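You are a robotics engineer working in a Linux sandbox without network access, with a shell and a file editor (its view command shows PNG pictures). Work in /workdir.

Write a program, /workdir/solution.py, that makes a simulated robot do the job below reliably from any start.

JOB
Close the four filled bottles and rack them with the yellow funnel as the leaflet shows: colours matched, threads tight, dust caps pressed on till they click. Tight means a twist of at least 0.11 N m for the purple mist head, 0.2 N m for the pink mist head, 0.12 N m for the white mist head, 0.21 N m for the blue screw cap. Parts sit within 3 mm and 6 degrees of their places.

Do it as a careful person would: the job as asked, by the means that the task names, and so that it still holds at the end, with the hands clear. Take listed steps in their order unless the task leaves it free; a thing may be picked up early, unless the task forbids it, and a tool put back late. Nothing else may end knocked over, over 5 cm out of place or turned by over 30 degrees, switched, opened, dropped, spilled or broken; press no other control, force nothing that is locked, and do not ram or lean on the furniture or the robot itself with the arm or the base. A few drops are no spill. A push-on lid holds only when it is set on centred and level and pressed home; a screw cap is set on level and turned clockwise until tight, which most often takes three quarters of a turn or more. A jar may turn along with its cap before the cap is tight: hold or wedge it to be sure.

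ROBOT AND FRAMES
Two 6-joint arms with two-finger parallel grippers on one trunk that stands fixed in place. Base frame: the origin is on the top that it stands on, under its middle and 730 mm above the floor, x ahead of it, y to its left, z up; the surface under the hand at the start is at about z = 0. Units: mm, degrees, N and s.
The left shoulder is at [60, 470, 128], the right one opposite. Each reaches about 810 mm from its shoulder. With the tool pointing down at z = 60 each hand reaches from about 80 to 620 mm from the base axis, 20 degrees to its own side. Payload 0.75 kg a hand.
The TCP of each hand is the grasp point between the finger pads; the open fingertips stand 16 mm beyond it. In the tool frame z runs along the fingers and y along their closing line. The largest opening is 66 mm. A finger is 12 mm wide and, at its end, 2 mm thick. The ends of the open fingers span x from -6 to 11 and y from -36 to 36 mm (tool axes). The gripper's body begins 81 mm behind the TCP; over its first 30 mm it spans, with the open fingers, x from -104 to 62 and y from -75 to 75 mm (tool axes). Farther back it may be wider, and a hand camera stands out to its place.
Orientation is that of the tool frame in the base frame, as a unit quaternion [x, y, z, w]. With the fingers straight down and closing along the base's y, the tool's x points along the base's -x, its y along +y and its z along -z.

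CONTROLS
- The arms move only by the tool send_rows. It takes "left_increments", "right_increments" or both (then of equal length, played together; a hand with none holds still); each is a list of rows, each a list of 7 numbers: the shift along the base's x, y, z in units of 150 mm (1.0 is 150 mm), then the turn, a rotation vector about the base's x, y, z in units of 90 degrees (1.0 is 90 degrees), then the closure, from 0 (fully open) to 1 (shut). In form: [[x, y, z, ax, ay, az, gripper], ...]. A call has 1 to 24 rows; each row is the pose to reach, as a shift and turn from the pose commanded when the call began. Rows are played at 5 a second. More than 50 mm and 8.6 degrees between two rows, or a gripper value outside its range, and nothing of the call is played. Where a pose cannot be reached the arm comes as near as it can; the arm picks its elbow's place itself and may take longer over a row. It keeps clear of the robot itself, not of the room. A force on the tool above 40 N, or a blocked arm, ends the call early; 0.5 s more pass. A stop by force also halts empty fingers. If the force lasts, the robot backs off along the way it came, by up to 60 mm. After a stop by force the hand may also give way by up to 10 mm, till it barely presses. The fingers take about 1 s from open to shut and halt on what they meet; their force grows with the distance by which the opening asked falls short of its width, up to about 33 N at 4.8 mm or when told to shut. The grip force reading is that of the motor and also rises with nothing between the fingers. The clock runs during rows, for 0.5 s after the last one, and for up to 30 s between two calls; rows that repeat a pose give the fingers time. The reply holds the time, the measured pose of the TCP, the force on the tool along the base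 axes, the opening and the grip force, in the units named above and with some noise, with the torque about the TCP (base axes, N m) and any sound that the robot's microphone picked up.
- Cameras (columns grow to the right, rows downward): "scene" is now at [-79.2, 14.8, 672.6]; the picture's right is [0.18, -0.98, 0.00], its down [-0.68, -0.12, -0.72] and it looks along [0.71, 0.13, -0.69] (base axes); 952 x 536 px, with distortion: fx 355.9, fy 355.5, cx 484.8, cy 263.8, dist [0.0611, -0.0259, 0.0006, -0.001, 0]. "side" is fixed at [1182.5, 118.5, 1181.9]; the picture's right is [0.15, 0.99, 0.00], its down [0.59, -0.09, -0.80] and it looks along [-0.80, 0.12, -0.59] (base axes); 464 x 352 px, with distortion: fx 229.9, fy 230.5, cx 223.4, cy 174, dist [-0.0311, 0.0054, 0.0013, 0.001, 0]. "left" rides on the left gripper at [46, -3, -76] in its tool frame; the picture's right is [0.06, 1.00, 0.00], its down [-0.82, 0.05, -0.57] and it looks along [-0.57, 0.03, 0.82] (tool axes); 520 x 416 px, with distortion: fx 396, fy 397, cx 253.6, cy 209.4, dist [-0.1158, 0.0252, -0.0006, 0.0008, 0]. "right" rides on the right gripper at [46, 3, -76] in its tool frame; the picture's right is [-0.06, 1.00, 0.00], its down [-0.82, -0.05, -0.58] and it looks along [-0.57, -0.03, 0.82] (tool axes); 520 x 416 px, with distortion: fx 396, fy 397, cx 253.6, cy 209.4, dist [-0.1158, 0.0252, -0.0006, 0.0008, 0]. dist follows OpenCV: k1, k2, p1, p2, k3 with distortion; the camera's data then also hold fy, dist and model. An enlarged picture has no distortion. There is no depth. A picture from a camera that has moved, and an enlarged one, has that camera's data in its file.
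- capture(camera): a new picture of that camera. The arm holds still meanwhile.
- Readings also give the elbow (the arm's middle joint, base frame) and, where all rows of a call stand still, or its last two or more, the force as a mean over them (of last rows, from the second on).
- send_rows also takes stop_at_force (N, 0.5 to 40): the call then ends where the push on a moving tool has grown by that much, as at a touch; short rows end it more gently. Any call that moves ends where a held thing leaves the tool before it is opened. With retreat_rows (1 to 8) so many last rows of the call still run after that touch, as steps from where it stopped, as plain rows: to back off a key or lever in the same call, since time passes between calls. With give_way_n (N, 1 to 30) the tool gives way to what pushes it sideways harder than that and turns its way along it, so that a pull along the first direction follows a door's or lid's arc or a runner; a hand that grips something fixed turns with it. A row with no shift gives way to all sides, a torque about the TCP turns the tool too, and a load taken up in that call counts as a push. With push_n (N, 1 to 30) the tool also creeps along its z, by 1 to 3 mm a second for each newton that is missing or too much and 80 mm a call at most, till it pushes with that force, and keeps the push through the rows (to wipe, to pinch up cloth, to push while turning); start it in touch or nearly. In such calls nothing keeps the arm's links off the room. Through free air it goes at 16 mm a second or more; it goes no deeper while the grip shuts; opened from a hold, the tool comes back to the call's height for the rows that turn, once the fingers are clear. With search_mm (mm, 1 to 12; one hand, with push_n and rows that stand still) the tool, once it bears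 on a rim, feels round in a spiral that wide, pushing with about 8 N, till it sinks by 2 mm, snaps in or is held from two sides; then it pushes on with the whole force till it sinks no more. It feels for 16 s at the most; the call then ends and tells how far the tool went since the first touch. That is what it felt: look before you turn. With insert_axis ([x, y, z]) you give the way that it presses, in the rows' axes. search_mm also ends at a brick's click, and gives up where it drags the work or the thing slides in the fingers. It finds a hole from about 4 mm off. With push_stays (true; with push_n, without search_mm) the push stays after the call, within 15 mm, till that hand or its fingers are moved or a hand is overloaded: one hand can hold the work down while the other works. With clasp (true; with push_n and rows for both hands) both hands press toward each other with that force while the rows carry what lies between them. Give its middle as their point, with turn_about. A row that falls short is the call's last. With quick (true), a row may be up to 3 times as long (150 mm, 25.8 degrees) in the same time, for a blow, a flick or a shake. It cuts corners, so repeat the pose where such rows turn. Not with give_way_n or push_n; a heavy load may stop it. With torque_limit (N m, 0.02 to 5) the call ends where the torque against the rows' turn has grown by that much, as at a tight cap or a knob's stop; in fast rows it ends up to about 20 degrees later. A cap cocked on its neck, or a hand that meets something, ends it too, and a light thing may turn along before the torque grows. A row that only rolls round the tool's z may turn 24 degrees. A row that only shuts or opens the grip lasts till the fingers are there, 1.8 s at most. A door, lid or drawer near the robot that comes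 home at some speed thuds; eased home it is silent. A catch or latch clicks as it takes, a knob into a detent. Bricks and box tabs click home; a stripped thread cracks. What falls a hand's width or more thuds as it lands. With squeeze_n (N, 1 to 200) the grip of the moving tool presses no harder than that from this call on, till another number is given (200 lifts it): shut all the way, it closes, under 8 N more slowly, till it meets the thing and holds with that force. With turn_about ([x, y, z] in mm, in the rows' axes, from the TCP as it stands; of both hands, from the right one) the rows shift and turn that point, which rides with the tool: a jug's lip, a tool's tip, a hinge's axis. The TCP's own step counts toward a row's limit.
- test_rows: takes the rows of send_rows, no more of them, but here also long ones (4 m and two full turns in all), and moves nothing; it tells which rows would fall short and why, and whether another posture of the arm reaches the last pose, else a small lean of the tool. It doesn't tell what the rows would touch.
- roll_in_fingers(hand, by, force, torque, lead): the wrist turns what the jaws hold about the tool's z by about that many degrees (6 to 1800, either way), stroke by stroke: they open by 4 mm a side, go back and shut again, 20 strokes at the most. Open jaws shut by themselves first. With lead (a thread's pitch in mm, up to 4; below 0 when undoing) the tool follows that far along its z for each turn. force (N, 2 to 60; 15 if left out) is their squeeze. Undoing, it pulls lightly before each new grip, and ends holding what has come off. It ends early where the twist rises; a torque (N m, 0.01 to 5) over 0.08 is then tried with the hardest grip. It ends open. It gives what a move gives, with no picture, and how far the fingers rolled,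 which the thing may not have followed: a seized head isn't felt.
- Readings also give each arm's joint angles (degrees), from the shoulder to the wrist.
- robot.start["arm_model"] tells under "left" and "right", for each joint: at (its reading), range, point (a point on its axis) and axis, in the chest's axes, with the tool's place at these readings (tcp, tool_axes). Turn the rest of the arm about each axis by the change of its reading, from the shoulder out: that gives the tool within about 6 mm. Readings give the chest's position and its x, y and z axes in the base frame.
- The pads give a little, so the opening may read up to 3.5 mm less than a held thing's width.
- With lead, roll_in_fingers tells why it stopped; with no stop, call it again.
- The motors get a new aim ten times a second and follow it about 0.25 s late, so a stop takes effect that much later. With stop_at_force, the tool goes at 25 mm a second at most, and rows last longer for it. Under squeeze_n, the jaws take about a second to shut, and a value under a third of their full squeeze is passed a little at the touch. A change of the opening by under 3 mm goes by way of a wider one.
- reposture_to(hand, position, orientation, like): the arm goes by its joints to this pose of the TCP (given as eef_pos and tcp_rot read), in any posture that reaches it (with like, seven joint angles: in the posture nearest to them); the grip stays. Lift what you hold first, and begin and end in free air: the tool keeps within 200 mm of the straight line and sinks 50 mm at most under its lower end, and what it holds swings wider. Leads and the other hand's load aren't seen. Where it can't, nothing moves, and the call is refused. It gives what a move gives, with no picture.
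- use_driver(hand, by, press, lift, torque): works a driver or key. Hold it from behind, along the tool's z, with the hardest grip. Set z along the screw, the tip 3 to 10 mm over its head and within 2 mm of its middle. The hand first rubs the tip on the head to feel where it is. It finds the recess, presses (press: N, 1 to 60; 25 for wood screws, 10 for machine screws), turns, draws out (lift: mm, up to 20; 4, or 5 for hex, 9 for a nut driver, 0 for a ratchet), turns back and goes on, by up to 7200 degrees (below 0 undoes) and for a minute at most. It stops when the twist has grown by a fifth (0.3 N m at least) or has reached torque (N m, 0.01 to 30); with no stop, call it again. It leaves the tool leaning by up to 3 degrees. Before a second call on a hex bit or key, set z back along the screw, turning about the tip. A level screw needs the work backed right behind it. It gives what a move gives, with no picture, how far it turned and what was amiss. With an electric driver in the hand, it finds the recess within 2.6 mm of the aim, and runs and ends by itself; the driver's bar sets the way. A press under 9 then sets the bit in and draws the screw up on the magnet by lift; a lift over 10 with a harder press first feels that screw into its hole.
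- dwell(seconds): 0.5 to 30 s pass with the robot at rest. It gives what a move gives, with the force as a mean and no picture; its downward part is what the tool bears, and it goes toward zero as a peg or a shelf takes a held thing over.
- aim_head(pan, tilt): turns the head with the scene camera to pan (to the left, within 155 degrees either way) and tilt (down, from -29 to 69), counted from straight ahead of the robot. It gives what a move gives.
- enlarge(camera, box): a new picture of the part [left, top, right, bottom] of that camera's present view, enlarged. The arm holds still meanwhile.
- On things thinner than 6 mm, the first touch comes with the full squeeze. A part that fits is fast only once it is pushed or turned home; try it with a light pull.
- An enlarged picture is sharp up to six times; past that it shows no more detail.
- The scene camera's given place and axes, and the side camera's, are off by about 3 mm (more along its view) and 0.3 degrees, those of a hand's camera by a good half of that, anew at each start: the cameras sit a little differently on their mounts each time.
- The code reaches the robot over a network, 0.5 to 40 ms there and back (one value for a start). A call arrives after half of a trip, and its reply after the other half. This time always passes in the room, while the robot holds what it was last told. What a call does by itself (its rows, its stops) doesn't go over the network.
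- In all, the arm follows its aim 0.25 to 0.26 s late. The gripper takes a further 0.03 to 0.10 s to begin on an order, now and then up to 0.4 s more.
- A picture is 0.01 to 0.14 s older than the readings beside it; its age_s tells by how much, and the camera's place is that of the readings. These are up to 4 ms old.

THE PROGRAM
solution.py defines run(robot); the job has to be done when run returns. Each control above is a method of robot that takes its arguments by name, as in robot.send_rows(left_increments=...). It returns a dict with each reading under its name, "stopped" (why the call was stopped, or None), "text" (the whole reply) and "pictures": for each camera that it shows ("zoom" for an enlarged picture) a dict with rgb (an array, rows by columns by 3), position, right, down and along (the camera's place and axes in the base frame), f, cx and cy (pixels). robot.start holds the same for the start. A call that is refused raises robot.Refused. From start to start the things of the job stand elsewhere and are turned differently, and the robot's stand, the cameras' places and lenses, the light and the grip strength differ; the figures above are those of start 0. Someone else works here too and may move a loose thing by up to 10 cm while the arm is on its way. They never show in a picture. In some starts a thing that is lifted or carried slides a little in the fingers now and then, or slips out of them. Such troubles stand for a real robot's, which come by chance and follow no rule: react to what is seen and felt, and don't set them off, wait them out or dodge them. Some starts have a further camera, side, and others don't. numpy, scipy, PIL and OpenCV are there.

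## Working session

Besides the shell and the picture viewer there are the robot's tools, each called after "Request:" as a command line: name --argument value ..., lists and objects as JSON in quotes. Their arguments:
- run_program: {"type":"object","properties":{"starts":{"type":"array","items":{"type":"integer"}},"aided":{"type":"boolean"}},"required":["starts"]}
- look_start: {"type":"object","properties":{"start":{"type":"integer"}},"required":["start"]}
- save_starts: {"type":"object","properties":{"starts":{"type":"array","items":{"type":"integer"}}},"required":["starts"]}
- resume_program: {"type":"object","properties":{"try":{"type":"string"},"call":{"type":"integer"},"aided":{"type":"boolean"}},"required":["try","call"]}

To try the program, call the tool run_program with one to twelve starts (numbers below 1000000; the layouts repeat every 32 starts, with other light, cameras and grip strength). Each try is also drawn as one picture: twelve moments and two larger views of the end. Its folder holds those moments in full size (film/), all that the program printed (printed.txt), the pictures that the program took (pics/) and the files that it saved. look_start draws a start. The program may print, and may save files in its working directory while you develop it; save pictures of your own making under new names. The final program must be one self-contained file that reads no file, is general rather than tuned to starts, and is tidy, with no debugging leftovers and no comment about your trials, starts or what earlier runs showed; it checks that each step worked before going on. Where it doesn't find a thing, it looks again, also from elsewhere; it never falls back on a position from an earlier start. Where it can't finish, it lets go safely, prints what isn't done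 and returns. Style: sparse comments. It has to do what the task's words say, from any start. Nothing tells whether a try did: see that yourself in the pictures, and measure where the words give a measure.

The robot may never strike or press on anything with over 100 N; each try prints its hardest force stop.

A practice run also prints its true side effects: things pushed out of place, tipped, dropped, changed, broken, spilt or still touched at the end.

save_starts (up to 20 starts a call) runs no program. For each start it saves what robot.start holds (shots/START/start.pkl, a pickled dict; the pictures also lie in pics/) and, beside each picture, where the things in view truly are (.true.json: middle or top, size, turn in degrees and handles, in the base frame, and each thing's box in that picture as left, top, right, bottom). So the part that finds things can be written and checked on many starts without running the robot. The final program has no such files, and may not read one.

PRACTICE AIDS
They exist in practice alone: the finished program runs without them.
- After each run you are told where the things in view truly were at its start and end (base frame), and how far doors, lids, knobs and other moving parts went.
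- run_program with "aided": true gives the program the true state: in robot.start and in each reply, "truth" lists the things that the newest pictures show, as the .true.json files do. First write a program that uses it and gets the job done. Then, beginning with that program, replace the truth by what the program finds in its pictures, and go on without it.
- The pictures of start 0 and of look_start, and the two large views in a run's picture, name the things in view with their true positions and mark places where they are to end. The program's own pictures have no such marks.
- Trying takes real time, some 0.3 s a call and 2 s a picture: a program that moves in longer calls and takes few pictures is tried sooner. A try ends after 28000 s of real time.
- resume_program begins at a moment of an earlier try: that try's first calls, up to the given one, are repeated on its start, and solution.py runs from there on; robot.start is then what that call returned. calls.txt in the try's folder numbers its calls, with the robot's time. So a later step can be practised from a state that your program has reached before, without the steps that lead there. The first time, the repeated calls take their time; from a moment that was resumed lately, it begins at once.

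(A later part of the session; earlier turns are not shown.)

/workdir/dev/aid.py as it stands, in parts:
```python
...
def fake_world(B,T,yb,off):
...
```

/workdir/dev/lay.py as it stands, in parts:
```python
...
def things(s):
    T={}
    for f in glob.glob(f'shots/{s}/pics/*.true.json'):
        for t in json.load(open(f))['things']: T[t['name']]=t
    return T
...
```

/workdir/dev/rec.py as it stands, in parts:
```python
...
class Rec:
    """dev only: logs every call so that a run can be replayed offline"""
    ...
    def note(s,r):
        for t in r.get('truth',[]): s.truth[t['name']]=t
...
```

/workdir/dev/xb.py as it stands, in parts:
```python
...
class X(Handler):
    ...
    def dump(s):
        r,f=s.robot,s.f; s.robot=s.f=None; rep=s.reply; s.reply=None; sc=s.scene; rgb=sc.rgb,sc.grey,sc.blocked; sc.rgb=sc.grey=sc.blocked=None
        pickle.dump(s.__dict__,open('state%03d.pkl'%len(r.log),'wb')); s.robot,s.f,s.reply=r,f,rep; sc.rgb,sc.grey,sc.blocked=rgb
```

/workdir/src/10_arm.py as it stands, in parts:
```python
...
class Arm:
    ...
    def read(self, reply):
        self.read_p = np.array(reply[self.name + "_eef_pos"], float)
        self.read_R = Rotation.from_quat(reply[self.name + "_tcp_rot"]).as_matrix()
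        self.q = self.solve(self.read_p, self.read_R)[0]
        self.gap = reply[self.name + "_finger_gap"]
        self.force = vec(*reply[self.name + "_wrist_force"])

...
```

```bash
cd /workdir && cat src/25_parts.py src/30_bot.py src/40_look.py src/50_hands.py
```

```text
# ---------------------------------------------------------------- the parts and the room they take

def frame(axis):
    return swing(UP, axis)


class Shape:
    """A solid of revolution: its outline (radius, height), and cylinders (radius, from, to) that enclose it."""

    def __init__(self, profile, stack):
        self.profile = vec(*profile)
        self.stack = stack
        self.radius, self.height = self.profile.max(0)
        around = about(2, np.arange(12) * np.pi / 6)[:, :, 0]
        self.skin = np.concatenate([around * r + UP * z for r, z0, z1 in stack
                                    for z in np.linspace(z0, z1, int((z1 - z0) / 18) + 2)])


def bottle(radius, shoulder, neck, collar, height):
    rise = collar - shoulder
    profile = [(radius - 2, 0), (radius, 2), (radius, shoulder), (radius * 0.75 + neck * 0.25, shoulder + rise * 0.6),
               (neck + 1.3, collar), (neck, collar + 2), (neck, height)]
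    return Shape(profile, [(radius, 0, collar - 3), (neck + 1, collar - 3, height)])


SLIM = bottle(16, 70, 8.5, 78.5, 92)
STOUT = bottle(19, 71, 8.5, 80.5, 94)
REFILL = bottle(27, 108, 10.8, 126, 140)
FUNNEL = Shape([(4.7, 0), (5.5, 24), (26, 54), (26, 60)], [(5.5, 0, 26), (15, 26, 40), (26, 40, 60)])
HEAD = Shape([(1.4, 0), (1.4, 72), (10.5, 72), (10.5, 85), (8.2, 86), (8.2, 92), (5.6, 92.5), (5.6, 105)],
             [(1.5, 0, 72), (10.5, 72, 86), (8.3, 86, 105)])
DUST_CAP = Shape([(9.5, 0), (9.2, 22)], [(9.5, 0, 22)])
SCREW_CAP = Shape([(13, 0), (13, 15)], [(13, 0, 15)])


class Part:
    """A loose thing; p is the middle of its foot, and its axis points to its top."""

    def __init__(self, name, shape, p=None, axis=UP):
        self.name, self.shape, self.p, self.axis = name, shape, p, axis

    def at(self, height):
        return self.p + self.axis * height

    def distance(self, X):
        X = X - self.p
        along = X @ self.axis
        out = np.sqrt(np.maximum(np.sum(X * X, -1) - along ** 2, 0))
        gaps = [(out - r, np.maximum(z0 - along, along - z1)) for r, z0, z1 in self.shape.stack]
        return np.min([np.hypot(np.maximum(a, 0), np.maximum(b, 0)) + np.minimum(np.maximum(a, b), 0)
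                       for a, b in gaps], 0)

    def bounds(self):
        ends = np.array([self.p, self.at(self.shape.height)])
        return ends.min(0) - self.shape.radius, ends.max(0) + self.shape.radius


def post(x, y, radius, height):
    return Part("post", Shape([(radius, 0), (radius, height)], [(radius, 0, height)]), vec(x, y, 0))


# Cross-sections of a finger along the tool's z: from x, to x, thickness.
FINGER = vec((16, -6, 6, 2.5), (0, -11, 10, 7), (-20, -18, 14, 14), (-45, -27, 20, 24), (-62, -27, 20, 27),
             (-80, -18, 18, 30))
# Balls that cover the gripper's body and cameras: x, y, z, radius.
PALM = vec(*[(x, y, -89, 13) for x in (-13, 10) for y in np.linspace(-63, 63, 9)], (-83, 0, -114, 30),
           (-48, 0, -125, 22), (48, 0, -82, 16), (0, 0, -125, 36), (0, 0, -160, 36), (0, 0, -200, 38))
TIP_POINTS = 36


def finger_points(gap):
    out = []
    for z in 16, 8, -1, -10, -20, -32, -45, -62, -78:
        x0, x1, thick = (np.interp(-z, -FINGER[:, 0], FINGER[:, k]) for k in (1, 2, 3))
        out += [(x, side * (gap / 2 + y), z) for x in (x0, (x0 + x1) / 2, x1) for y in (0, thick) for side in (-1, 1)]
    return vec(*out)


def arm_balls(arm, q, gap):
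    """Centres and radii of balls that cover an arm, fingers first."""
    own = np.vstack([finger_points(gap), PALM[:, :3]])
    p, R = arm.true(q)
    wrist = p - R[..., 2] * arm.hand
    elbow = arm.chain(q + arm.errors[:6])[2]
    k = np.linspace(0.14, 1, 7)[:, None]
    links = [wrist[..., None, :] + (elbow - wrist)[..., None, :] * k,
             elbow[..., None, :] + (arm.shoulder - elbow)[..., None, :] * k[:4]]
    radii = np.r_[np.zeros(len(own) - len(PALM)), PALM[:, 3], 34, 32, 32, 32, 36, 42, 46, [42] * 4]
    return np.concatenate([p[..., None, :] + own @ flip(R)] + links, -2), radii


def arm_room(X):
    """How clear the balls of an arm are of its own forearm and of the table's ends."""
    camera = (norm(X[..., -17, None, :] - X[..., -11:-7, :]).min(-1) - 52) * 3
    return np.minimum(camera, 640 - np.abs(X[..., 1]).max(-1))


class Balls:
    def __init__(self, centres, radii):
        self.centres, self.radii = centres, radii
        self.tree = cKDTree(centres)

    def bounds(self):
        return self.centres.min(0) - 45, self.centres.max(0) + 45

    def distance(self, X):
        gaps, nearest = self.tree.query(X, 6, distance_upper_bound=140)
        return (gaps - np.r_[self.radii, 0][nearest]).min(-1)


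def clearance(X, radii, obstacles, most=30.0, table=True):
    """Least distance, up to 'most', from each set of balls to the obstacles and the table."""
    flat = X.reshape(-1, 3)
    radii = np.broadcast_to(radii, X.shape[:-1]).reshape(-1)
    gap = np.minimum(flat[:, 2] - radii, most) if table else np.full(len(flat), most)
    x, y, z = np.ascontiguousarray(flat.T)
    reach = radii + most
    for obstacle in obstacles:
        lo, hi = obstacle.bounds()
        near = np.flatnonzero((z - reach < hi[2]) & (y - reach < hi[1]) & (y + reach > lo[1]))
        near = near[(x[near] - reach[near] < hi[0]) & (x[near] + reach[near] > lo[0])]
        if len(near):
            gap[near] = np.minimum(gap[near], obstacle.distance(flat[near]) - radii[near])
    return gap.reshape(X.shape[:-1]).min(-1)


# ---------------------------------------------------------------- moving

LEVERS = vec(450, 450, 330, 200, 200, 70)


def line(p0, R0, p1, R1, step=8.0):
    w = turn_of(R1 @ R0.T)
    k = np.linspace(0, 1, int(max(norm(p1 - p0) / step, norm(w) / rad(step / 3))) + 2)[1:, None]
    return p0 + (p1 - p0) * k, turn(w * k) @ R0


def joint_line(a, b, step=15.0):
    return a + (b - a) * np.linspace(0, 1, int(norm((b - a) * LEVERS) / step) + 2)[1:, None]


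class Mover:
    """The robot's controls in terms of true poses, and paths that keep clear of what is known."""

    def __init__(self, robot):
        self.robot = robot
        self.reply = robot.start
        self.left, self.right = self.arms = [Arm(name, robot.start) for name in ("left", "right")]
        self.rack, self.board, self.leaflet = make_rack(), make_board(), make_leaflet()
        self.fixtures = [self.rack, self.board]
        self.furniture = [post(0, 0, 55, 700)] + [post(*arm.shoulder[:2], r, h) for arm in self.arms
                                                  for r, h in ((110, 45), (62, 150))]
        self.parts = {}
        self.heard = []
        self.random = np.random.default_rng(0)

    def call(self, control, **arguments):
        reply = getattr(self.robot, control)(**arguments)
        self.reply = {**self.reply, **reply}
        for arm in self.arms:
            arm.read(self.reply)
        return reply

    def other(self, arm):
        return self.left if arm is self.right else self.right

    def send(self, arm, commands, **options):
        """Plays joint commands as rows; gives the reason for a stop, if any."""
        for part in np.array_split(np.array(commands), -(-len(commands) // 24)):
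            p0, R0 = arm.chain(arm.command)[:2]
            p, R = arm.chain(part)[:2]
            w = turn_of(R @ R0.T)
            for k in range(1, len(w)):
                other_way = w[k] - 2 * np.pi * unit(w[k])
                if norm(other_way - w[k - 1]) < norm(w[k] - w[k - 1]):
                    w[k] = other_way
            rows = np.c_[(p - p0) / 150, w / (np.pi / 2), np.full(len(p), arm.closure)]
            stopped = self.call("send_rows", **{arm.name + "_increments": rows.tolist()}, **options)["stopped"]
            arm.command = part[-1]
            if stopped:
                arm.command = arm.q - arm.give(arm.q)[1]
                return stopped
        return None

    def follow(self, arm, path, speed=200.0, rest=True, free=True, **options):
        """Moves along joint readings, leading each joint by its friction; at rest the lead is taken back."""
        path = np.vstack([arm.q, path])
        stick, droop = arm.give(path)
        lead, run = [np.clip((arm.command + droop[0] - arm.q) / stick[0], -0.99, 0.99)], np.zeros(6)
        for change in np.diff(path, axis=0):
            run = np.where(run * change < 0, change, run + change)
            lead.append(np.where(np.abs(run) * LEVERS > 0.3, np.sign(run), lead[-1]))
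        commands = path + lead * stick - droop
        commands[0] = arm.command
        p, R = arm.chain(commands)[:2]
        cost = np.maximum(norm(np.diff(p, axis=0)) / min(speed / 5, 45),
                          norm(turn_of(R[1:] @ flip(R[:-1]))) / rad(min(2 + speed / 25, 8)))
        along = np.r_[0, np.cumsum(cost + 1e-6)]
        count = int(np.ceil(along[-1]))
        marks = np.linspace(0, 1, count + 1)[1:] if count < 3 else np.arange(0.5, count + 1).clip(0, count) / count
        rows = list(np.array([np.interp(marks * along[-1], along, c) for c in commands.T]).T)
        if rest:
            rows += [rows[-1], rows[-1] - lead[-1] * stick[-1]]
        stopped = self.send(arm, rows, **options)
        if free and not stopped and (not rest or abs(arm.force[2]) < 5):
            moved = np.abs(lead[-1]) == 1
            short = (path[-1] - arm.q) * lead[-1]
            if rest and np.abs(path - path[0]).max() < rad(8):
                turned = moved & (lead[-1] * arm.heading < 0)
                arm.stickiness = np.clip(arm.stickiness + turned * (0.15 * short / stick[-1]).clip(-0.1, 0.1), 0.6, 1.6)
            arm.command = arm.command - moved * short * lead[-1]
            arm.heading = np.where(moved, lead[-1], arm.heading)
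        return stopped

    def straight(self, arm, p, R, speed=120.0, **options):
        path, room = arm.joints_for(*line(*arm.pose(), p, R))
        if room[-1] < 0 or np.abs(np.diff(np.vstack([arm.q, path]), axis=0)).max() > rad(25):
            raise Trouble("the %s hand cannot move straight there" % arm.name)
        return self.follow(arm, path, speed, **options)

    def settle(self, arm, p, R, within=0.8, tries=4, beyond=np.zeros(3)):
        """Corrects the pose with the fewest joints, till the tool's point 'beyond' is within the tolerance."""
        for _ in range(tries):
            now_p, now_R = arm.pose()
            miss = np.r_[p - now_p + (R - now_R) @ beyond, turn_of(R @ now_R.T) * 50]
            if norm(miss[:3]) < within and norm(miss[3:]) < 1:
                break
            near_p, near_R = arm.true(arm.q + np.diag(1 / LEVERS))
            J = np.c_[near_p - now_p + (near_R - now_R) @ beyond, turn_of(near_R @ now_R.T) * 50].T
            used = vec(*itertools.product((0, 1), repeat=6))[1:]
            steps = apply(np.linalg.pinv(J * used[:, None], 1e-3), miss)
            cost = norm(steps @ J.T - miss) ** 2 + used @ vec(0.15, 0.3, 0.2, 0.1, 0.1, 0.02) + 0.01 * norm(steps) ** 2
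            self.follow(arm, [arm.q + steps[cost.argmin()] / LEVERS])

    def fingers(self, arm, gap, **options):
        arm.closure = float(np.clip(1 - gap / 66, 0, 1))
        self.send(arm, [arm.command], **options)

    def obstacles(self, arm, skip=()):
        other = self.other(arm)
        loose = [part for part in self.parts.values() if part.p is not None and part is not arm.held]
        known = self.fixtures + [self.leaflet] + self.furniture + loose
        return [k for k in known if k not in skip] + [Balls(*arm_balls(other, other.q, other.gap))]

    def hand_room(self, arm, q, gap, obstacles):
        X, radii = arm_balls(arm, q, gap)
        return np.minimum(clearance(X, radii, obstacles), arm_room(X))

    def load_room(self, arm, q, obstacles):
        p, R = arm.true(q)
        skin = arm.held.shape.skin @ frame(arm.grip[1]).T + arm.grip[0]
        return clearance(p[..., None, :] + skin @ flip(R), 0, obstacles)

    def route(self, arm, goal):
        """A clear way through joint space, on which a held bottle stays upright."""
        obstacles = self.obstacles(arm)
        gap = max(arm.gap, 66 * (1 - arm.closure))
        ends = np.array([arm.q, goal])
        end_p, end_R = arm.true(ends)

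        def room(q):
            free = self.hand_room(arm, q, gap, obstacles)
            if arm.held is None:
                return free
            tilt, allowed = (angle_between(apply(R, arm.grip[1]), UP) for R in (arm.true(q)[1], end_R))
            spills = (arm.held.shape.height > 50) & (tilt > max(15, allowed.max() + 2))
            return np.where(spills, -9, np.minimum(free, self.load_room(arm, q, obstacles)))

        end_room = room(ends)
        for want, count in (22, 300), (14, 700), (7, 1500):
            nodes = self.waypoints(arm, ends, count)
            nodes = np.vstack([ends, nodes[room(nodes) > want][:count // 4]])
            cost = norm((nodes[:, None] - nodes) * LEVERS) + 80
            clear = np.eye(len(nodes), dtype=bool)
            for _ in range(count // 2):
                length, after = dijkstra(cost, indices=1, return_predecessors=True)
                if length[0] > 1e5:
                    break
                way = [0]
                while way[-1] != 1:
                    way.append(after[way[-1]])
                for a, b in zip(way, way[1:]):
                    if not clear[a, b]:
                        q = joint_line(nodes[a], nodes[b], want + 4)
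                        needed = end_room - 1 + 0.15 * norm(arm.true(q)[0][:, None] - end_p)
                        clear[a, b] = (room(q) >= np.minimum(needed.min(1), want)).all()
                        if not clear[a, b]:
                            cost[a, b] = cost[b, a] = 1e6
                            break
                else:
                    return nodes[way]
        raise Trouble("no clear way for the %s hand" % arm.name)

    def waypoints(self, arm, ends, count):
        k = self.random.uniform(-0.2, 1.2, (count, 1)).clip(0, 1)
        p, R = arm.true(ends[0] + (ends[1] - ends[0]) * k)
        spread = self.random.uniform(0.1, 1, (count, 1))
        p = p + self.random.normal((0, 0, 70), (90, 90, 60), (count, 3)) * spread
        if arm.held is not None and arm.held.shape.height > 50:
            R = swing(apply(R, arm.grip[1]), UP) @ R
        R = turn(self.random.normal(0, (0.15, 0.15, 0.5), (count, 3)) * spread) @ R
        q, room = arm.joints_for(p, R)
        return q[room > 0]

    def travel(self, arm, goal, rest=True):
        way = self.route(arm, goal)
        for k in range(1, len(way)):
            stopped = self.follow(arm, joint_line(arm.q, way[k]), 220, rest and k == len(way) - 1)
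            if stopped:
                raise Trouble("the %s hand was stopped on its way: %s" % (arm.name, stopped))

    def park(self, arm):
        side = np.sign(arm.shoulder[1])
        p = arm.shoulder + vec(220, side * 30, 190)
        if norm(arm.pose()[0] - p) > 40:
            self.travel(arm, arm.joints_for(p, DOWN)[0], rest=False)


# ---------------------------------------------------------------- looking

class Looker(Mover):
    def look(self, arm, box=None):
        """A picture by a hand's camera, placed by the landmarks that it shows."""
        if box is None:
            picture = self.call("capture", camera=arm.name)["pictures"][arm.name]
        else:
            picture = self.call("enlarge", camera=arm.name, box=box)["pictures"]["zoom"]
        arm.note_mount(picture)
        view = View(picture)
        view.p, view.R = arm.camera(arm.q)
        view.arm, view.tool = arm, arm.pose()
        view.blocked = finger_mask(view, arm)
        edges = np.concatenate([f.edges for f in self.fixtures])
        edges = edges[~np.any([f.hides(edges[:, 0], view.p, -1.5) for f in self.fixtures], 0)]
        doubt = arm.camera_doubt() * 2 + np.diag([0.5 ** 2] * 3 + [rad(0.15) ** 2] * 3)
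        unsure = np.sqrt(np.diag(doubt)[3:].max()) * view.f[0]
        if unsure > 8 and box is None:
            view.R = search_turn(view, edges)
        information, fitting, expected = locate_camera(view, edges, doubt, (10, 6, 4, 3, 2)[0 if unsure > 3 else 1:])
        view.fit = fitting, expected
        view.information = information
        if fitting > 40 and fitting > 0.4 * expected:
            arm.learn(view.p, view.R, information)
        else:
            view.p, view.R = arm.camera(arm.q)
        return view

    def overview(self, centre, width):
        """An enlarged scene picture of about this width (mm) round a point."""
        base = self.scene
        half = np.clip(base.f[0] * width / 2 / ((centre - base.p) @ base.R[:, 2]), 79, base.size[0] / 2 - 1)
        half = vec(half, half * base.size[1] / base.size[0])
        middle = np.clip(base.pixel(centre), half, base.size - half)
        box = [int(v) for v in np.r_[middle - half, middle + half]]
        view = View(self.call("enlarge", camera="scene", box=box)["pictures"]["zoom"])
        view.p, view.R, view.arm = base.p, base.R, None
        return view

    def find_fixtures(self):
        self.call("aim_head", pan=-15, tilt=55)
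        self.call("dwell", seconds=0.5)
        self.scene = View(self.call("capture", camera="scene")["pictures"]["scene"])
        for fixture, z in (self.rack, 32), (self.board, 7.4):
            score, pose = search_fixture(self.scene, fixture, z)
            fixture.place(pose)
        view = self.overview((self.rack.p + self.board.p) / 2 + (20, 0, 20), 800)
        shares = fit_fixtures(view, self.fixtures, (10, 6, 3, 2, 2))
        self.scene.p, self.scene.R = view.p, view.R
        return view, shares


def finger_mask(view, arm):
    p, R = view.tool
    mask = np.zeros(view.rgb.shape[:2], "u1")
    g = arm.gap / 2
    for side in -1, 1:
        corners = vec(*[(x, side * (g + y), z) for x, y, z in
                        [(8, -1.5, 18), (-8, -1.5, 18), (8, 5, 18), (14, -1.5, -25), (-16, -1.5, -25), (14, 22, -25),
                         (16, -1.5, -55), (-25, -1.5, -55), (16, 30, -55)]])
        along = np.linspace(0, 1, 6)[:, None, None, None]
        points = (corners[:, None] * along + corners * (1 - along)).reshape(-1, 3)
        hull = cv2.convexHull(view.pixel(p + points @ R.T).clip(-2e4, 2e4).astype("i4"))
        cv2.fillConvexPoly(mask, hull, 1)
    return mask.astype("f4")


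# ---------------------------------------------------------------- picking and placing

Hold = collections.namedtuple("Hold", "low width depth cost")
Plan = collections.namedtuple("Plan", "cost arm hold tilt pick_yaw place_yaw")
# The fingertips reach down to 'low' on the part and 'depth' past its axis.
HOLDS = {SLIM: [Hold(52, 32, 12, 0), Hold(80, 18, 7, 6)], STOUT: [Hold(53, 38, 12, 0), Hold(82, 18, 7, 6)],
         REFILL: [Hold(90, 54, 12, 0), Hold(127.5, 22, 7, 6)], FUNNEL: [Hold(48, 52, 8, 0)],
         HEAD: [Hold(74.5, 21, 7, 0)], DUST_CAP: [Hold(6, 19, 7, 0)], SCREW_CAP: [Hold(3.5, 26, 6, 0)]}
YAWS = rad(np.arange(-180, 180, 10))


def grasp_pose(p, axis, hold, tilt, yaw):
    R = frame(axis) @ about(2, yaw) @ about(1, tilt) @ DOWN
    height = hold.low + hold.depth * np.cos(tilt) + 6 * np.abs(np.sin(tilt))
    return p + axis * np.asarray(height)[..., None] - R[..., 2] * (16 - hold.depth), R


def opening(hold):
    return min(66, hold.width + 15)


class Handler(Looker):
    def pose_costs(self, arm, part, p, axis, hold, tilts, rise, back):
        """For each tilt and yaw, the cost of having the open hand round a part there, and of leaving."""
        tilt, yaw = np.meshgrid(tilts, YAWS, indexing="ij")
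        at, R = grasp_pose(p, axis, hold, tilt.ravel(), yaw.ravel())
        places = np.array([at, at - R[..., 2] * back / 2, at - R[..., 2] * back, at + UP * rise / 2, at + UP * rise])
        q, room = arm.joints_for(places, np.broadcast_to(R, places.shape + (3,)))
        room = np.where(np.abs(q - q[0]).max(-1) < rad(60), room, -1).min(0)
        cost = np.full(len(at), np.inf)
        ok = np.flatnonzero(room > rad(2))
        if len(ok):
            X, radii = arm_balls(arm, q[0, ok], opening(hold))
            ok = ok[(clearance(X, radii, [Part("", part.shape, p, axis)], table=False) > 1)
                    & (X[..., 2].min(-1) > 1)]
        if len(ok):
            obstacles = self.obstacles(arm, [part])
            X, radii = arm_balls(arm, q[:, ok], opening(hold))
            free = np.min([clearance(X[..., :TIP_POINTS, :], 0, obstacles, table=False) + 3, arm_room(X),
                           clearance(X[..., TIP_POINTS:, :], radii[TIP_POINTS:], obstacles)], (0, 1))
            cost[ok] = np.where(free > 3.5, 120 / np.maximum(free, 1) + 60 / np.degrees(room[ok]), np.inf)
        return cost.reshape(tilt.shape), q[0].reshape(tilt.shape + (6,))

    def rise_for(self, part):
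        """How far a part has to be lifted to be free of a hole that it hangs in."""
        over_bar = np.abs(self.board.own(part.p)[0] - 40) < 10 and part.p[2] > 15
        return 104 - part.p[2] if over_bar else 25

    def plan(self, part, goal, rise, steepest=70, arms=None):
        """The best way for one hand to take a part and stand it upright at the goal, or None."""
        tilts = rad(np.arange(-steepest, steepest + 1, 10))
        plans = []
        for arm, hold in itertools.product(arms or self.arms, HOLDS[part.shape]):
            pick, pick_q = self.pose_costs(arm, part, part.p, part.axis, hold, tilts, self.rise_for(part), 45)
            if np.isfinite(pick).any():
                place, place_q = self.pose_costs(arm, part, goal, UP, hold, tilts, rise, 30)
                cost = (pick[:, :, None] + place[:, None] + norm(pick_q[:, :, None] - place_q[:, None]) * 1.5
                        + (np.abs(tilts) * 8 + (tilts > 0.2) * 3)[:, None, None] + hold.cost)
                t, a, b = np.unravel_index(cost.argmin(), cost.shape)
                plans.append(Plan(cost[t, a, b], arm, hold, tilts[t], YAWS[a], YAWS[b]))
        return min((plan for plan in plans if np.isfinite(plan.cost)), key=lambda plan: plan.cost, default=None)

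    def place_pose(self, arm, goal, R):
        """The tool pose, nearest to the orientation R, that stands the held part upright at the goal."""
        R = swing(R @ arm.grip[1], UP) @ R
        return goal - R @ arm.grip[0], R
```

```bash
cd /workdir && cat dev/rec.py dev/aid.py dev/xb.py dev/x6.py dev/ld.py dev/sh.sh build.sh py dev/tile.py
```

```text
import pickle, time
def strip(r): return {k:(v if k!='pictures' else {c:{a:b for a,b in p.items() if a!='rgb'} for c,p in v.items()}) for k,v in r.items()}
class Rec:
    """dev only: logs every call so that a run can be replayed offline"""
    def __init__(s,robot): s.robot=robot; s.start=robot.start; s.log=[]; s.Refused=robot.Refused; s.truth={}; s.note(robot.start)
    def note(s,r):
        for t in r.get('truth',[]): s.truth[t['name']]=t
    def __getattr__(s,name):
        def f(**kw):
            r=getattr(s.robot,name)(**kw); s.log.append((name,kw,strip(r))); s.note(r); return r
        return f
    def save(s,extra=None): pickle.dump((strip(s.start),s.log,extra),open('log.pkl','wb'))
np.set_printoptions(suppress=True,linewidth=200,precision=2)
import pickle,time,base64
np.set_printoptions(suppress=True,linewidth=200,precision=2)
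SHAPE_OF={'refill bottle':REFILL,'purple-banded bottle':SLIM,'pink-banded bottle':SLIM,'white-banded bottle':STOUT,'yellow funnel':FUNNEL,'blue screw cap':SCREW_CAP,
 'purple mist head':HEAD,'pink mist head':HEAD,'white mist head':HEAD,'purple dust cap':DUST_CAP,'pink dust cap':DUST_CAP,'white dust cap':DUST_CAP}
HOLE={'refill':125,'purple':50,'pink':-12,'white':-78,'yellow':-140}
def fake_world(B,T,yb,off):
    for n,sh in SHAPE_OF.items():
        if n in T:
            t=T[n]; c=vec(*t['centre'])+off; ax=UP
            if t['tilt']>5 and 'bottle' in n: ax=about(1,-rad(t['tilt']))@UP
            if t['tilt']>60: ax=about(2,rad(t['yaw']))@vec(1,0,0)
            p=c-ax*sh.height/2
            if t['tilt']<=5: p[2]=t['foot_top_z'][0]
            B.parts[n]=Part(n,sh,p,ax)
    B.leaflet.place(vec(542,yb+20,0))
    B.furniture+=[post(444,yb-349,34,165),post(339,yb-333,18,115),post(282,yb-342,18,115),post(212,yb-315,20,115),post(220,350,20,115),post(330,345,40,115),post(449,185,80,15)]
def keep(v,name): pickle.dump(dict(rgb=v.rgb,p=v.p,R=v.R,f=v.f,c=v.c,dist=v.dist,tool=getattr(v,'tool',None),gap=getattr(v,'gap',None)),open(name+'.pkl','wb'))
class X(Handler):
    def say(s,*a): print('%.0f #%d'%(s.reply['t'],len(s.robot.log)),*a,file=s.f,flush=True)
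    def st(s,arm,tag,p=None,R=None):
        P,RR=arm.pose(); r=s.reply
        s.say(tag,'at',P if p is None else 'miss %s'%(P-p),'' if R is None else np.degrees(turn_of(RR@R.T)),'F',r[arm.name+'_wrist_force'],'T',r[arm.name+'_torque'],'gap',arm.gap,r[arm.name+'_gripper_force'],r['stopped'] or '',s.extra())
    def extra(s):
        known=('t:','left','right','chest','head pan')
        return ' / '.join(l for l in s.reply['text'].split('\n') if not l.startswith(known))
    def tr(s,part):
        t={x['name']:x for x in s.reply.get('truth',[])}.get(part.name)
        return None if t is None else (vec(*t['centre'])+s.off,t['tilt'],t['yaw'])
    def snap(s,arm,tag,part):
        v=s.look(arm); v.gap=arm.gap; keep(v,'%03d_%s'%(len(s.robot.log),tag)); s.say(' look',tag,v.fit,'truth',s.tr(part),'mine',s.mid(arm,part)); return v
    def mid(s,arm,part):
        if arm.held is part:
            p,R=arm.pose(); return p+R@(arm.grip[0]+arm.grip[1]*part.shape.height/2)
        return part.at(part.shape.height/2)
    def zoom(s,c,tag,w=200):
        v=s.overview(c,w); keep(v,'%03d_%s'%(len(s.robot.log),tag)); return v
    def pick(s,part,pl,force=20):
        arm=pl.arm; p,R=grasp_pose(part.p,part.axis,pl.hold,pl.tilt,pl.pick_yaw)
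        s.say('PICK',part.name,arm.name,pl.hold,np.degrees([pl.tilt,pl.pick_yaw,pl.place_yaw]))
        s.park(s.other(arm)); arm.closure=1-opening(pl.hold)/66
        s.travel(arm,arm.joints_for(p-R[:,2]*45,R)[0]); s.st(arm,'pre',p-R[:,2]*45,R)
        s.snap(arm,'pre',part)
        s.straight(arm,p-R[:,2]*25,R); s.st(arm,'25',p-R[:,2]*25,R)
        s.settle(arm,p-R[:,2]*25,R,1.5); s.st(arm,'25s',p-R[:,2]*25,R)
        s.straight(arm,p-R[:,2]*3,R,60); s.st(arm,'3',p-R[:,2]*3,R)
        s.settle(arm,p,R); s.st(arm,'0s',p,R)
        s.fingers(arm,0,squeeze_n=force); s.st(arm,'shut',p,R)
        P,RR=arm.pose(); foot=RR.T@(part.p-P); ax=RR.T@part.axis; s.say(' grip',foot,ax); foot[1]=0; ax[1]=0
        arm.held=part; arm.grip=foot,unit(ax)
        s.straight(arm,P+UP*s.rise_for(part),RR,80); s.st(arm,'lifted',P+UP*s.rise_for(part),RR)
        s.snap(arm,'held',part)
    def hover(s,part,pl,goal,rise):
        arm=pl.arm; p,R=s.place_pose(arm,goal,grasp_pose(goal,UP,pl.hold,pl.tilt,pl.place_yaw)[1])
        s.travel(arm,arm.joints_for(p+UP*(rise+12),R)[0]); s.st(arm,'over',p+UP*(rise+12),R)
        s.snap(arm,'over',part); p,R=s.place_pose(arm,goal,R)
        s.straight(arm,p+UP*rise,R); s.st(arm,'hover',p+UP*rise,R)
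        s.settle(arm,p+UP*rise,R,0.7,beyond=arm.grip[0]); s.st(arm,'hover s',p+UP*rise,R)
        s.zoom(goal+UP*50,'hov'); s.say('truth',s.tr(part),'mine',s.mid(arm,part))
        return p,R
    def release(s,part,pl,goal):
        arm=pl.arm; s.fingers(arm,opening(pl.hold)); s.st(arm,'open'); arm.held=None; part.p=goal; part.axis=UP
        P,RR=arm.pose(); s.straight(arm,P-RR[:,2]*(45 if part.shape.height>80 else 30),RR); s.snap(arm,'done',part)
    def begin(s):
        L,A=s.left,s.right; s.f=open('out.txt','w')
        s.straight(L,vec(330,400,300),DOWN,200,rest=False); s.straight(A,vec(280,-500,330),DOWN,200,rest=False)
        v,sh=s.find_fixtures(); yb=round((s.rack.p[1]+90)/50)*50-90; s.off=(s.rack.p+s.board.p)/2-(287.5,yb,0); s.say(sh,s.rack.pose,s.board.pose,s.off)
        fake_world(s,s.robot.truth,yb,s.off)
        for P,yaw,tilt in [((230,-280,300),60,5),((330,-200,280),100,10),((260,-100,260),20,10)]:
            s.travel(A,A.joints_for(vec(*P),about(2,rad(yaw))@about(1,rad(-tilt))@DOWN)[0]); v=s.look(A); s.say(v.fit)
        fake_world(s,s.robot.truth,yb,s.off)
    def dump(s):
        r,f=s.robot,s.f; s.robot=s.f=None; rep=s.reply; s.reply=None; sc=s.scene; rgb=sc.rgb,sc.grey,sc.blocked; sc.rgb=sc.grey=sc.blocked=None
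        pickle.dump(s.__dict__,open('state%03d.pkl'%len(r.log),'wb')); s.robot,s.f,s.reply=r,f,rep; sc.rgb,sc.grey,sc.blocked=rgb
def lower(s,arm,p,R,heights,tag='low'):
    for h in heights:
        s.straight(arm,p+UP*h,R,50); s.st(arm,'%s %.0f'%(tag,h),p+UP*h,R)
        if arm.force[2]>6: break
    return (arm.pose()[0]-p)[2]
def roll(s,arm,angle,step,sink=0,**o):
    n=int(abs(angle)/step)+1; c=arm.command.copy(); p,R=arm.chain(c)[:2]
    k=np.arange(1,n+1)/n; z=arm.pose()[1][:,2]
    base=arm.solve(p+z*sink*k[:,None],np.broadcast_to(R,(n,3,3)))[0]; base[:,5]+=rad(angle)*k
    q0=arm.q[5]; st=s.send(arm,base,**o); return np.degrees(arm.q[5]-q0),st
def screw(s,arm,part,bottle,hold,need):
    p,R=arm.pose(); total=0
    def tt(): s.look(arm); s.say('   truth',s.tr(part),s.tr(bottle))
    tt()
    for stroke in range(3):
        P,R=arm.pose(); P[:2]=bottle.p[:2]; R=swing(R[:,2],-UP)@R
        s.straight(arm,P,R); s.st(arm,'relax',P,R)
        s.fingers(arm,hold.width+9); roll(s,arm,(-165 if stroke<2 else 0)-np.degrees(arm.q[5]),22); R=arm.pose()[1]; R=swing(R[:,2],-UP)@R
        s.settle(arm,P,R); s.st(arm,'back',P,R)
        s.fingers(arm,0,squeeze_n=200)
        if stroke<2:
            s.call('send_rows',right_increments=[[0,0,0,0,0,0,1]]*5,push_n=15); s.st(arm,'pushed',P,R)
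            a,st=roll(s,arm,330,15,push_n=15,torque_limit=need+.06); total+=a; s.st(arm,'stroke %.0f'%a,P,R); tt()
        else:
            side=s.rack.R[:,1]*(-1 if bottle.shape is REFILL else 1); pivot=bottle.at(12)
            for lean in (0,3,4.5,6,7.5):
                T=turn(np.cross(UP,side)*rad(lean)); R=swing(arm.pose()[1][:,2],-UP)@arm.pose()[1]
                s.straight(arm,pivot+T@(P-pivot)-UP*7,T@R,free=False); s.st(arm,'wedge %.1f'%lean,P,R)
                a,st=roll(s,arm,30,4,torque_limit=need+.06); s.st(arm,'tighten %.0f'%a,P,R); tt()
                if st: break
    R=swing(arm.pose()[1][:,2],-UP)@arm.pose()[1]; s.straight(arm,P,R); s.st(arm,'relax',P,R)
def run(robot):
    robot=Rec(robot); B=X(robot); A=B.right
    def upd(part):
        t=robot.truth[part.name]; part.p=vec(*t['centre'])+B.off-UP*part.shape.height/2; part.axis=UP
    def stage(part):
        spots=[B.board.point(x,y,8) for x in (-45,-20) for y in range(-180,100,40)]
        spots=[c for c in spots if clearance(c[None]+UP*20,0,B.obstacles(A,[part,B.board]),60,False)>45]
        for c in sorted(spots,key=lambda c:norm(c-vec(330,-120,0)))[:5]:
            pl=B.plan(part,c,20)
            if pl: break
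        B.pick(part,pl,12); p,R=B.hover(part,pl,c,6); lower(B,pl.arm,p,R,(1,-2)); B.release(part,pl,c); upd(part)
    try:
        B.begin()
        for n in ['refill bottle','purple-banded bottle','pink-banded bottle','white-banded bottle','yellow funnel']:
            part=B.parts[n]; goal=B.rack.point(4,HOLE[n.split()[0].split('-')[0]],8 if 'bottle' in n else 10)
            pl=B.plan(part,goal,40,arms=[A]); arm=pl.arm; B.pick(part,pl,20 if 'bottle' in n else 10)
            p,R=B.hover(part,pl,goal,28)
            if n[:4]=='pink': p=p+(3,1,0)
            h=lower(B,arm,p,R,(20,2,-2))
            if h>15:
                B.call('send_rows',right_increments=[[0,0,0,0,0,0,1]]*2,push_n=10,search_mm=5,insert_axis=[0,0,-1]); B.st(arm,'search',p,R)
            B.release(part,pl,goal)
        B.dump()
        for n,b,need in (('purple mist head','purple-banded bottle',.11),('pink mist head','pink-banded bottle',.2),('white mist head','white-banded bottle',.12),('blue screw cap','refill bottle',.21)):
            part=B.parts[n]; bottle=B.parts[b]; head=part.shape is HEAD; goal=bottle.at(bottle.shape.height-(72 if head else 0)-7.5)
            def pln():
                B.parts.pop(b); pl=B.plan(part,goal,92 if head else 25,0,[A]); B.parts[b]=bottle; return pl
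            pl=pln()
            if pl is None: stage(part); pl=pln()
            B.pick(part,pl,20); p,R=B.hover(part,pl,goal,84 if head else 12)
            if head: B.straight(A,p+UP*20,R,60); B.straight(A,p+UP*11,R,60); B.settle(A,p+UP*11,R)
            h=lower(B,A,p,R,(5,1,-2,-5,-8)); B.say('seat',h); A.held=None; part.p=goal
            screw(B,A,part,bottle,pl.hold,need); B.release(part,pl,goal-UP*4.5); B.say('   truth',B.tr(part),B.tr(bottle)); B.dump()
        for c in ('white','pink','purple'):
            n=c+' dust cap'
            if n not in B.parts: fake_world(B2:=X.__new__(X),{},0,0) if 0 else None; continue
            part=B.parts[n]; head=B.parts[c+' mist head']; goal=head.at(85.5)
            if part.axis[2]<.9: continue
            def pln():
                B.parts.pop(head.name); pl=B.plan(part,goal,35,20,[A]); B.parts[head.name]=head; return pl
            pl=pln()
            if pl is None: stage(part); pl=pln()
            B.pick(part,pl,25); p,R=B.hover(part,pl,goal,24)
            for h in (14,8,4,1,-2,-5,-8):
                B.straight(A,p+UP*h,R,50); B.st(A,'cap %d'%h,p+UP*h,R); B.look(A); B.say('   truth',B.tr(part),B.tr(head))
                if A.force[2]>22: break
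            B.zoom(goal,'cap',100); B.release(part,pl,goal); B.zoom(goal,'cap',100)
        B.park(A); B.zoom(B.rack.p+UP*60,'end',450); B.say(A.stickiness)
    except Exception as e:
        import traceback; traceback.print_exc(file=B.f)
    B.f.close(); robot.save()
import sys,pickle; sys.path.insert(0,'/workdir/dev')
from core import *
np.set_printoptions(suppress=True,linewidth=200,precision=2)
def ldv(f):
    d=pickle.load(open(f,'rb')) if isinstance(f,str) else f
    v=View(dict(rgb=d['rgb'],position=d['p'],right=d['R'][:,0],down=d['R'][:,1],along=d['R'][:,2],f=d['f'][0],fy=d['f'][1],cx=d['c'][0]+.5,cy=d['c'][1]+.5,dist=d['dist']))
    v.tool=d.get('tool'); v.gap=d.get('gap'); return v
def poly(im,v,X,col=(0,0,255),closed=False,s=1):
    cv2.polylines(im,[(((v.pixel(np.array(X,float))+.5)*s-.5)*16).clip(-1e6,1e6).astype('i4')],closed,col,1,16,4)
def box(im,v,p,R,b,col=(0,0,255),s=1):
    c=np.array([[x,y,z] for x in b[0:2] for y in b[2:4] for z in b[4:6]],float)@R.T+p
    for i in range(8):
        for k in (1,2,4):
            if not i&k: poly(im,v,[c[i],c[i|k]],col,s=s)
#!/bin/bash
sed -E 's/np\.int64//g; s/array//g; s/ +/ /g; s/\[ /[/g; s/ \]/]/g; s/([0-9]\.[0-9])[0-9]([] ])/\1\2/g; s/at miss //; s/\.0?([] ,])/\1/g; s/T \[[^,]*,[^,]*, /Tz[/' $@ | cut -c1-330
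#!/bin/bash
cd /workdir; cat src/[0-8]*.py ${@:-src/99_run.py} > solution.py; cat src/[0-8]*.py > dev/core.py; python3 -m py_compile solution.py
#!/bin/bash
cd /workdir; PYTHONPATH=/workdir/dev:$PYTHONPATH OMP_NUM_THREADS=1 OPENBLAS_NUM_THREADS=1 exec timeout ${T:-280} python3 "$@"
import sys,cv2,numpy as np
out=sys.argv[1]; cols=int(sys.argv[2]); w=int(sys.argv[3]); fs=sys.argv[4:]
ims=[]
for f in fs:
    im=cv2.imread(f); h=int(w*0.8) if im.shape[1]<900 or True else 0
    s=w/im.shape[1]; im=cv2.resize(im,None,fx=s,fy=s,interpolation=cv2.INTER_AREA if s<1 else cv2.INTER_CUBIC)
    cv2.putText(im,f.split('/')[-1][:-4],(4,14),0,.5,(0,255,255),1); ims.append(im)
H=max(i.shape[0] for i in ims)
ims=[cv2.copyMakeBorder(i,0,H-i.shape[0],0,w-i.shape[1],0) for i in ims]
while len(ims)%cols: ims.append(np.zeros_like(ims[0]))
cv2.imwrite(out,np.vstack([np.hstack(ims[i:i+cols]) for i in range(0,len(ims),cols)]))
```

```bash
cd /workdir && dev/sh.sh runs/016_start29/out.txt | awk '{n=substr($2,2)+0; if(n>=84 && n<=112) print}' ; ls runs/016_start29; tail -n 30 runs/016_start29/printed.txt; sed -n 88,108p runs/016_start29/calls.txt | cut -c1-220
```

```text
121 #85 pre [-0 -0.3 -0.4] [-0 0.3 0.1] F [0, -0.3, 0.2] Tz[0] gap 52.7 0 
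121 #86 look pre ((81), (102)) truth (([310.99, -214.97, 55]), 0, -174.0) mine [310.9 -214.9 55]
123 #87 25 [-0.9 -0.9 0.1] [-0.1 0 0] F [-1.1, -2, -1.2] Tz[0] gap 52.7 0.2 
123 #87 25s [-0.9 -0.9 0.1] [-0.1 0 0] F [-1.1, -2, -1.2] Tz[0] gap 52.7 0.2 
124 #88 3 [0.2 0.6 -0.1] [0 -0 -0] F [-1, 0.3, -2.1] Tz[-0] gap 52.7 0.1 
128 #91 0s [0 -0.1 0.3] [0.2 -0.2 0] F [1.4, 0.8, -0.5] Tz[-0] gap 52.7 0 
129 #92 shut [0.4 0.3 0.3] [0.4 -0.2 0.1] F [2.6, 2.6, 2.1] Tz[-0] gap 37.5 19 
129 #92 grip [0.9 0.7 69.3] [-0 -0 -1]
132 #93 lifted [-0.8 -0.2 0.1] [0 -0 -0] F [-1.5, -1.5, 3.7] Tz[0] gap 18.8 17.5 
132 #94 look held ((32), (39)) truth (([310.99, -214.97, 55]), 1, -166.0) mine [310.7 -215.2 80.2]
134 #96 over [5.1 2.3 10.4] [1.3 -1.6 0.4] F [5, 2, 13.3] Tz[0] gap 15.8 19.3 
134 #97 look over ((61), (70)) truth (([219.99, -263.97, 79]), 4, -156.0) mine [218 -265.1 105.5]
135 #98 hover [6.3 3.2 22.5] [1.8 -2.2 0] F [0.1, -1.2, 3.1] Tz[0] gap 15.8 18.9 stopped in row 3 (right hand): the force on the tool passed its limit at 58 N (the readings are from after the stop); the commanded pose is now the measured one stops so far: 1, the hardest at 58 N / stopped in row 3 (right hand): the force on the t
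139 #102 hover s [7.5 3.9 22.6] [2.5 -2.4 0.1] F [-1.3, -3.3, 2.4] Tz[0] gap 15.8 19.9 stopped in row 3 (right hand): the force on the tool passed its limit at 47 N (the readings are from after the stop); the commanded pose is now the measured one stops so far: 5, the hardest at 58 N / stopped in row 3 (right hand): the force on
139 #103 truth (([220.99, -261.97, 79]), 2, -156.0) mine [220.6 -262.9 105.6]
141 #104 low 20 [7.8 4.8 30.7] [2.9 -2.7 -0.2] F [-0.3, -1.1, 6.2] Tz[-0] gap 15.8 19.2 stopped in row 5 (right hand): the force on the tool passed its limit at 56 N (the readings are from after the stop); the commanded pose is now the measured one stops so far: 6, the hardest at 58 N / stopped in row 5 (right hand): the force o
158 #105 search [9.5 -1.6 51.2] [3.7 -3.3 0.9] F [5.5, 4.6, 11.6] Tz[0] gap 15.9 18.3 the right tool went since the first touch: [1.3, -7.2, 0.4] / stops so far: 6, the hardest at 58 N
159 #106 open at [219.1 -270.7 126.9] F [2.1, 1.2, 2.3] Tz[0] gap 53 0 stops so far: 6, the hardest at 58 N
161 #108 look done ((177), (213)) truth (([191.99, -284.97, 58]), 57, -165.0) mine [212.2 -267.8 55]
161 #108 PICK yellow funnel right Hold(low=48, width=52, depth=8, cost=0) [0 30 80]
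165 #109 pre [3.1 -0.8 1.2] [-0.1 -0.2 1.1] F [0.7, -0.1, -0.6] Tz[0] gap 66.1 0 stops so far: 6, the hardest at 58 N
165 #110 look pre ((124), (145)) truth (([317.99, -386.97, 38]), 0, -160.0) mine [317.9 -386.9 38]
166 #111 25 [0.2 0 -1] [0.2 0.2 -0.2] F [2.2, 0.8, 1] Tz[-0] gap 66.1 0 stops so far: 6, the hardest at 58 N
166 #111 25s [0.2 0 -1] [0.2 0.2 -0.2] F [2.2, 0.8, 1] Tz[-0] gap 66.1 0 stops so far: 6, the hardest at 58 N
168 #112 3 [-0.5 0.9 0.3] [-0.2 -0 0.2] F [3.4, -0.1, -1.2] Tz[-0] gap 66.1 0 stops so far: 6, the hardest at 58 N
015_pre.pkl
022_held.pkl
025_over.pkl
031_hov.pkl
037_done.pkl
040_pre.pkl
049_held.pkl
052_over.pkl
057_hov.pkl
063_done.pkl
066_pre.pkl
071_held.pkl
075_over.pkl
077_hov.pkl
083_done.pkl
086_pre.pkl
094_held.pkl
097_over.pkl
103_hov.pkl
108_done.pkl
110_pre.pkl
116_held.pkl
119_over.pkl
125_hov.pkl
131_done.pkl
calls.txt
film
film.png
out.txt
pics
printed.txt
solution.py
state131.pkl
Traceback (most recent call last):
  File "solution.py", line 1037, in run
    B.dump()
    ~~~~~~^^
  File "solution.py", line 983, in dump
    pickle.dump(s.__dict__,open('state%03d.pkl'%len(r.log),'wb')); s.robot,s.f,s.reply=r,f,rep; sc.rgb,sc.grey,sc.blocked=rgb
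    ~~~~~~~~~~~^^^^^^^^^^^^^^^^^^^^^^^^^^^^^^^^^^^^^^^^^^^^^^^^^^
_pickle.PicklingError: Can't pickle <class '<run_path>.Arm'>: import of module '<run_path>' failed
Traceback (most recent call last):
  File "solution.py", line 1065, in run
    B.f.close(); robot.save()
    ^^^^^^^^^
AttributeError: 'NoneType' object has no attribute 'close'
88 124.4 s send_rows
89 125.5 s send_rows
90 126.6 s send_rows
91 127.8 s send_rows
92 129.3 s send_rows
93 131.6 s send_rows
94 131.6 s capture
95 132.8 s send_rows
96 134.1 s send_rows
97 134.1 s capture
98 135.2 s send_rows
99 136.2 s send_rows
100 137.2 s send_rows
101 138.2 s send_rows
102 139.1 s send_rows
103 139.2 s enlarge
104 140.8 s send_rows
105 158.1 s send_rows
106 159.3 s send_rows
107 161.0 s send_rows
108 161.0 s capture
```

```bash
cd /workdir && tail -n 3 runs/016_start20/calls.txt && python3 - <<'E'
import re
s=open('dev/x6.py').read()
s=s.replace("        B.dump()\n","").replace("; B.dump()","")
s=s.replace("for n in ['refill bottle','purple-banded bottle','pink-banded bottle','white-banded bottle','yellow funnel']:","for n in ['refill bottle','purple-banded bottle','pink-banded bottle','white-banded bottle','yellow funnel'][:5*(robot.start['t']<1)]:")
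s=s.replace("if n not in B.parts: fake_world(B2:=X.__new__(X),{},0,0) if 0 else None; continue","if n not in B.parts: continue")
open('dev/x6.py','w').write(s)
E
./build.sh dev/rec.py dev/aid.py dev/xb.py dev/x6.py; cat dev/lay.py | head -12; ./py -c "
from lay import *
for k,t in things(20).items(): print(k,t['centre'],t['tilt'])
"
```

```text
143 203.9 s send_rows
144 205.3 s send_rows
145 205.3 s capture
import json,glob,cv2,numpy as np,pickle
def things(s):
    T={}
    for f in glob.glob(f'shots/{s}/pics/*.true.json'):
        for t in json.load(open(f))['things']: T[t['name']]=t
    return T
COL={'yellow funnel':(0,200,255),'purple':(200,50,160),'pink':(170,170,255),'white':(255,255,255),'refill':(60,160,0),'blue':(255,80,0)}
JOB=['yellow funnel','refill bottle','purple-banded bottle','pink-banded bottle','white-banded bottle','blue screw cap','purple dust cap','pink dust cap','white dust cap']
if __name__=='__main__':
  ims=[]
  for s in range(32):
    T=things(s); im=np.full((235,400,3),50,'u1'); k=.46
yellow funnel [498.0, -164.0, 30.0] 0
purple-banded bottle [507.0, -278.0, 46.0] 0
pink-banded bottle [287.0, 187.0, 46.0] 0
white-banded bottle [407.0, -75.0, 55.0] 0
refill bottle [517.0, -45.0, 70.0] 0
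purple mist head [405.0, -195.0, 74.0] 0
purple dust cap [319.0, -116.0, 19.0] 0
pink mist head [405.0, -250.0, 74.0] 0
pink dust cap [509.0, -323.0, 11.0] 0
white mist head [405.0, -140.0, 74.0] 0
white dust cap [291.0, 44.0, 19.0] 0
blue screw cap [161.0, 109.0, 8.0] 0
Traceback (most recent call last):
  File "<string>", line 3, in <module>
    for k,t in things(20).items(): print(k,t['centre'],t['tilt'])
                                                       ~^^^^^^^^
KeyError: 'tilt'
```

Request:
resume_program --try "016_start20" --call 145 --aided true

```text
start 20: the program crashed; ended at 205 s after 0 calls; force stops 0; side effects: none; picture: runs/017_start20/film.png
truly, at the start (base frame, mm): yellow funnel middle [498.0, -164.0, 30.0], turned -30.0 degrees; purple-banded bottle middle [507.0, -278.0, 46.0], turned 173.0 degrees; pink-banded bottle middle [287.0, 187.0, 46.0], turned 107.0 degrees; white-banded bottle middle [407.0, -75.0, 55.0], turned -111.0 degrees; refill bottle middle [517.0, -45.0, 70.0], turned 13.0 degrees; purple mist head middle [405.0, -195.0, 74.0], turned -90.0 degrees; purple dust cap middle [319.0, -116.0, 19.0], turned 73.0 degrees; pink mist head middle [405.0, -250.0, 74.0], turned -90.0 degrees; pink dust cap middle [509.0, -323.0, 11.0], turned 87.0 degrees; white mist head middle [405.0, -140.0, 74.0], turned -90.0 degrees; white dust cap middle [291.0, 44.0, 19.0], turned -27.0 degrees; blue screw cap middle [161.0, 109.0, 8.0], turned 44.0 degrees; green spray button middle [330.0, 370.0, 109.0], slid to -0.0 (shut 0.0, open 5.0); green spray head middle [330.0, 370.0, 77.0], turned -120.0 degrees; lab beaker middle [480.0, 520.0, 48.0], turned -160.0 degrees; green-topped spray bottle middle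 [330.0, 370.0, 47.0], turned -120.0 degrees
truly, at the end (base frame, mm): yellow funnel middle [215.0, -279.0, 40.0], turned 20.0 degrees; purple-banded bottle middle [215.0, -90.0, 54.0], turned -137.0 degrees; pink-banded bottle middle [215.0, -152.0, 54.0], turned 146.0 degrees; white-banded bottle middle [214.0, -218.0, 55.0], turned -90.0 degrees; refill bottle middle [215.0, -14.0, 78.0], turned 72.0 degrees; purple mist head middle [405.0, -195.0, 74.0], turned -90.0 degrees; purple dust cap middle [319.0, -116.0, 19.0], turned 73.0 degrees; pink mist head middle [405.0, -250.0, 74.0], turned -90.0 degrees; white mist head middle [405.0, -140.0, 74.0], turned -90.0 degrees; white dust cap middle [291.0, 44.0, 19.0], turned -27.0 degrees; blue screw cap middle [161.0, 109.0, 8.0], turned 44.0 degrees; bottle rack middle [210.0, -140.0, 16.0], turned -90.0 degrees; white spray button middle [213.0, -455.0, 109.0], slid to -0.0 (shut 0.0, open 5.0); white spray head middle [213.0, -455.0, 77.0], turned 70.0 degrees; white-topped spray bottle middle [213.0, -455.0, 47.0], turned 70.0 degrees; dip tube of the white head middle [212.0, -451.0, 26.0], turned to -0.1 degrees (shut -32.0, open 32.0)
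truly, parts that move: green spray button slides from 0 (shut) to 5 (open) mm: -0 at the start, -0 to -0 on the way, -0 at the end; blue spray button slides from 0 (shut) to 5 (open) mm: -0 at the start, -0 to -0 on the way, -0 at the end; pink spray button slides from 0 (shut) to 5 (open) mm: -0 at the start, -0 to -0 on the way, -0 at the end; flip lid of the solution bottle turns from 0 (shut) to 150 (open) degrees: -0 at the start, -0 to -0 on the way, -0 at the end; white spray button slides from 0 (shut) to 5 (open) mm: -0 at the start, -0 to -0 on the way, -0 at the end; dip tube of the white head turns from -32 (shut) to 32 (open) degrees: -0.1 at the start, -0.1 to -0.1 on the way, -0.1 at the end
Traceback (most recent call last):
  File "solution.py", line 1016, in run
    robot=Rec(robot); B=X(robot); A=B.right
                        ~^^^^^^^
  File "solution.py", line 591, in __init__
    self.left, self.right = self.arms = [Arm(name, robot.start) for name in ("left", "right")]
                                         ~~~^^^^^^^^^^^^^^^^^^^
  File "solution.py", line 104, in __init__
    self.note_mount(start["pictures"][name])
                    ~~~~~~~~~~~~~~~~~^^^^^^
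KeyError: 'left'
```

```bash
cd /workdir && python3 - <<'E'
s=open('dev/rec.py').read()
s=s.replace("s.truth={}; s.note(robot.start)\n","""s.truth={}; s.note(robot.start)
    def fill(s):
        s.start=dict(s.start); s.start['pictures']=dict(s.start.get('pictures') or {})
        if 'left_eef_pos' not in s.start or 'left' not in s.start['pictures']: s.start={**s.start,**s.dwell(seconds=0.5),'pictures':s.start['pictures']}
        for c in 'left','right':
            if c not in s.start['pictures']: s.start['pictures'][c]=s.capture(camera=c)['pictures'][c]
        return s
""")
open('dev/rec.py','w').write(s)
s=open('dev/x6.py').read()
s=s.replace("robot=Rec(robot); B","robot=Rec(robot).fill(); B")
open('dev/x6.py','w').write(s)
E
./build.sh dev/rec.py dev/aid.py dev/xb.py dev/x6.py
```

```text
(no output)
```

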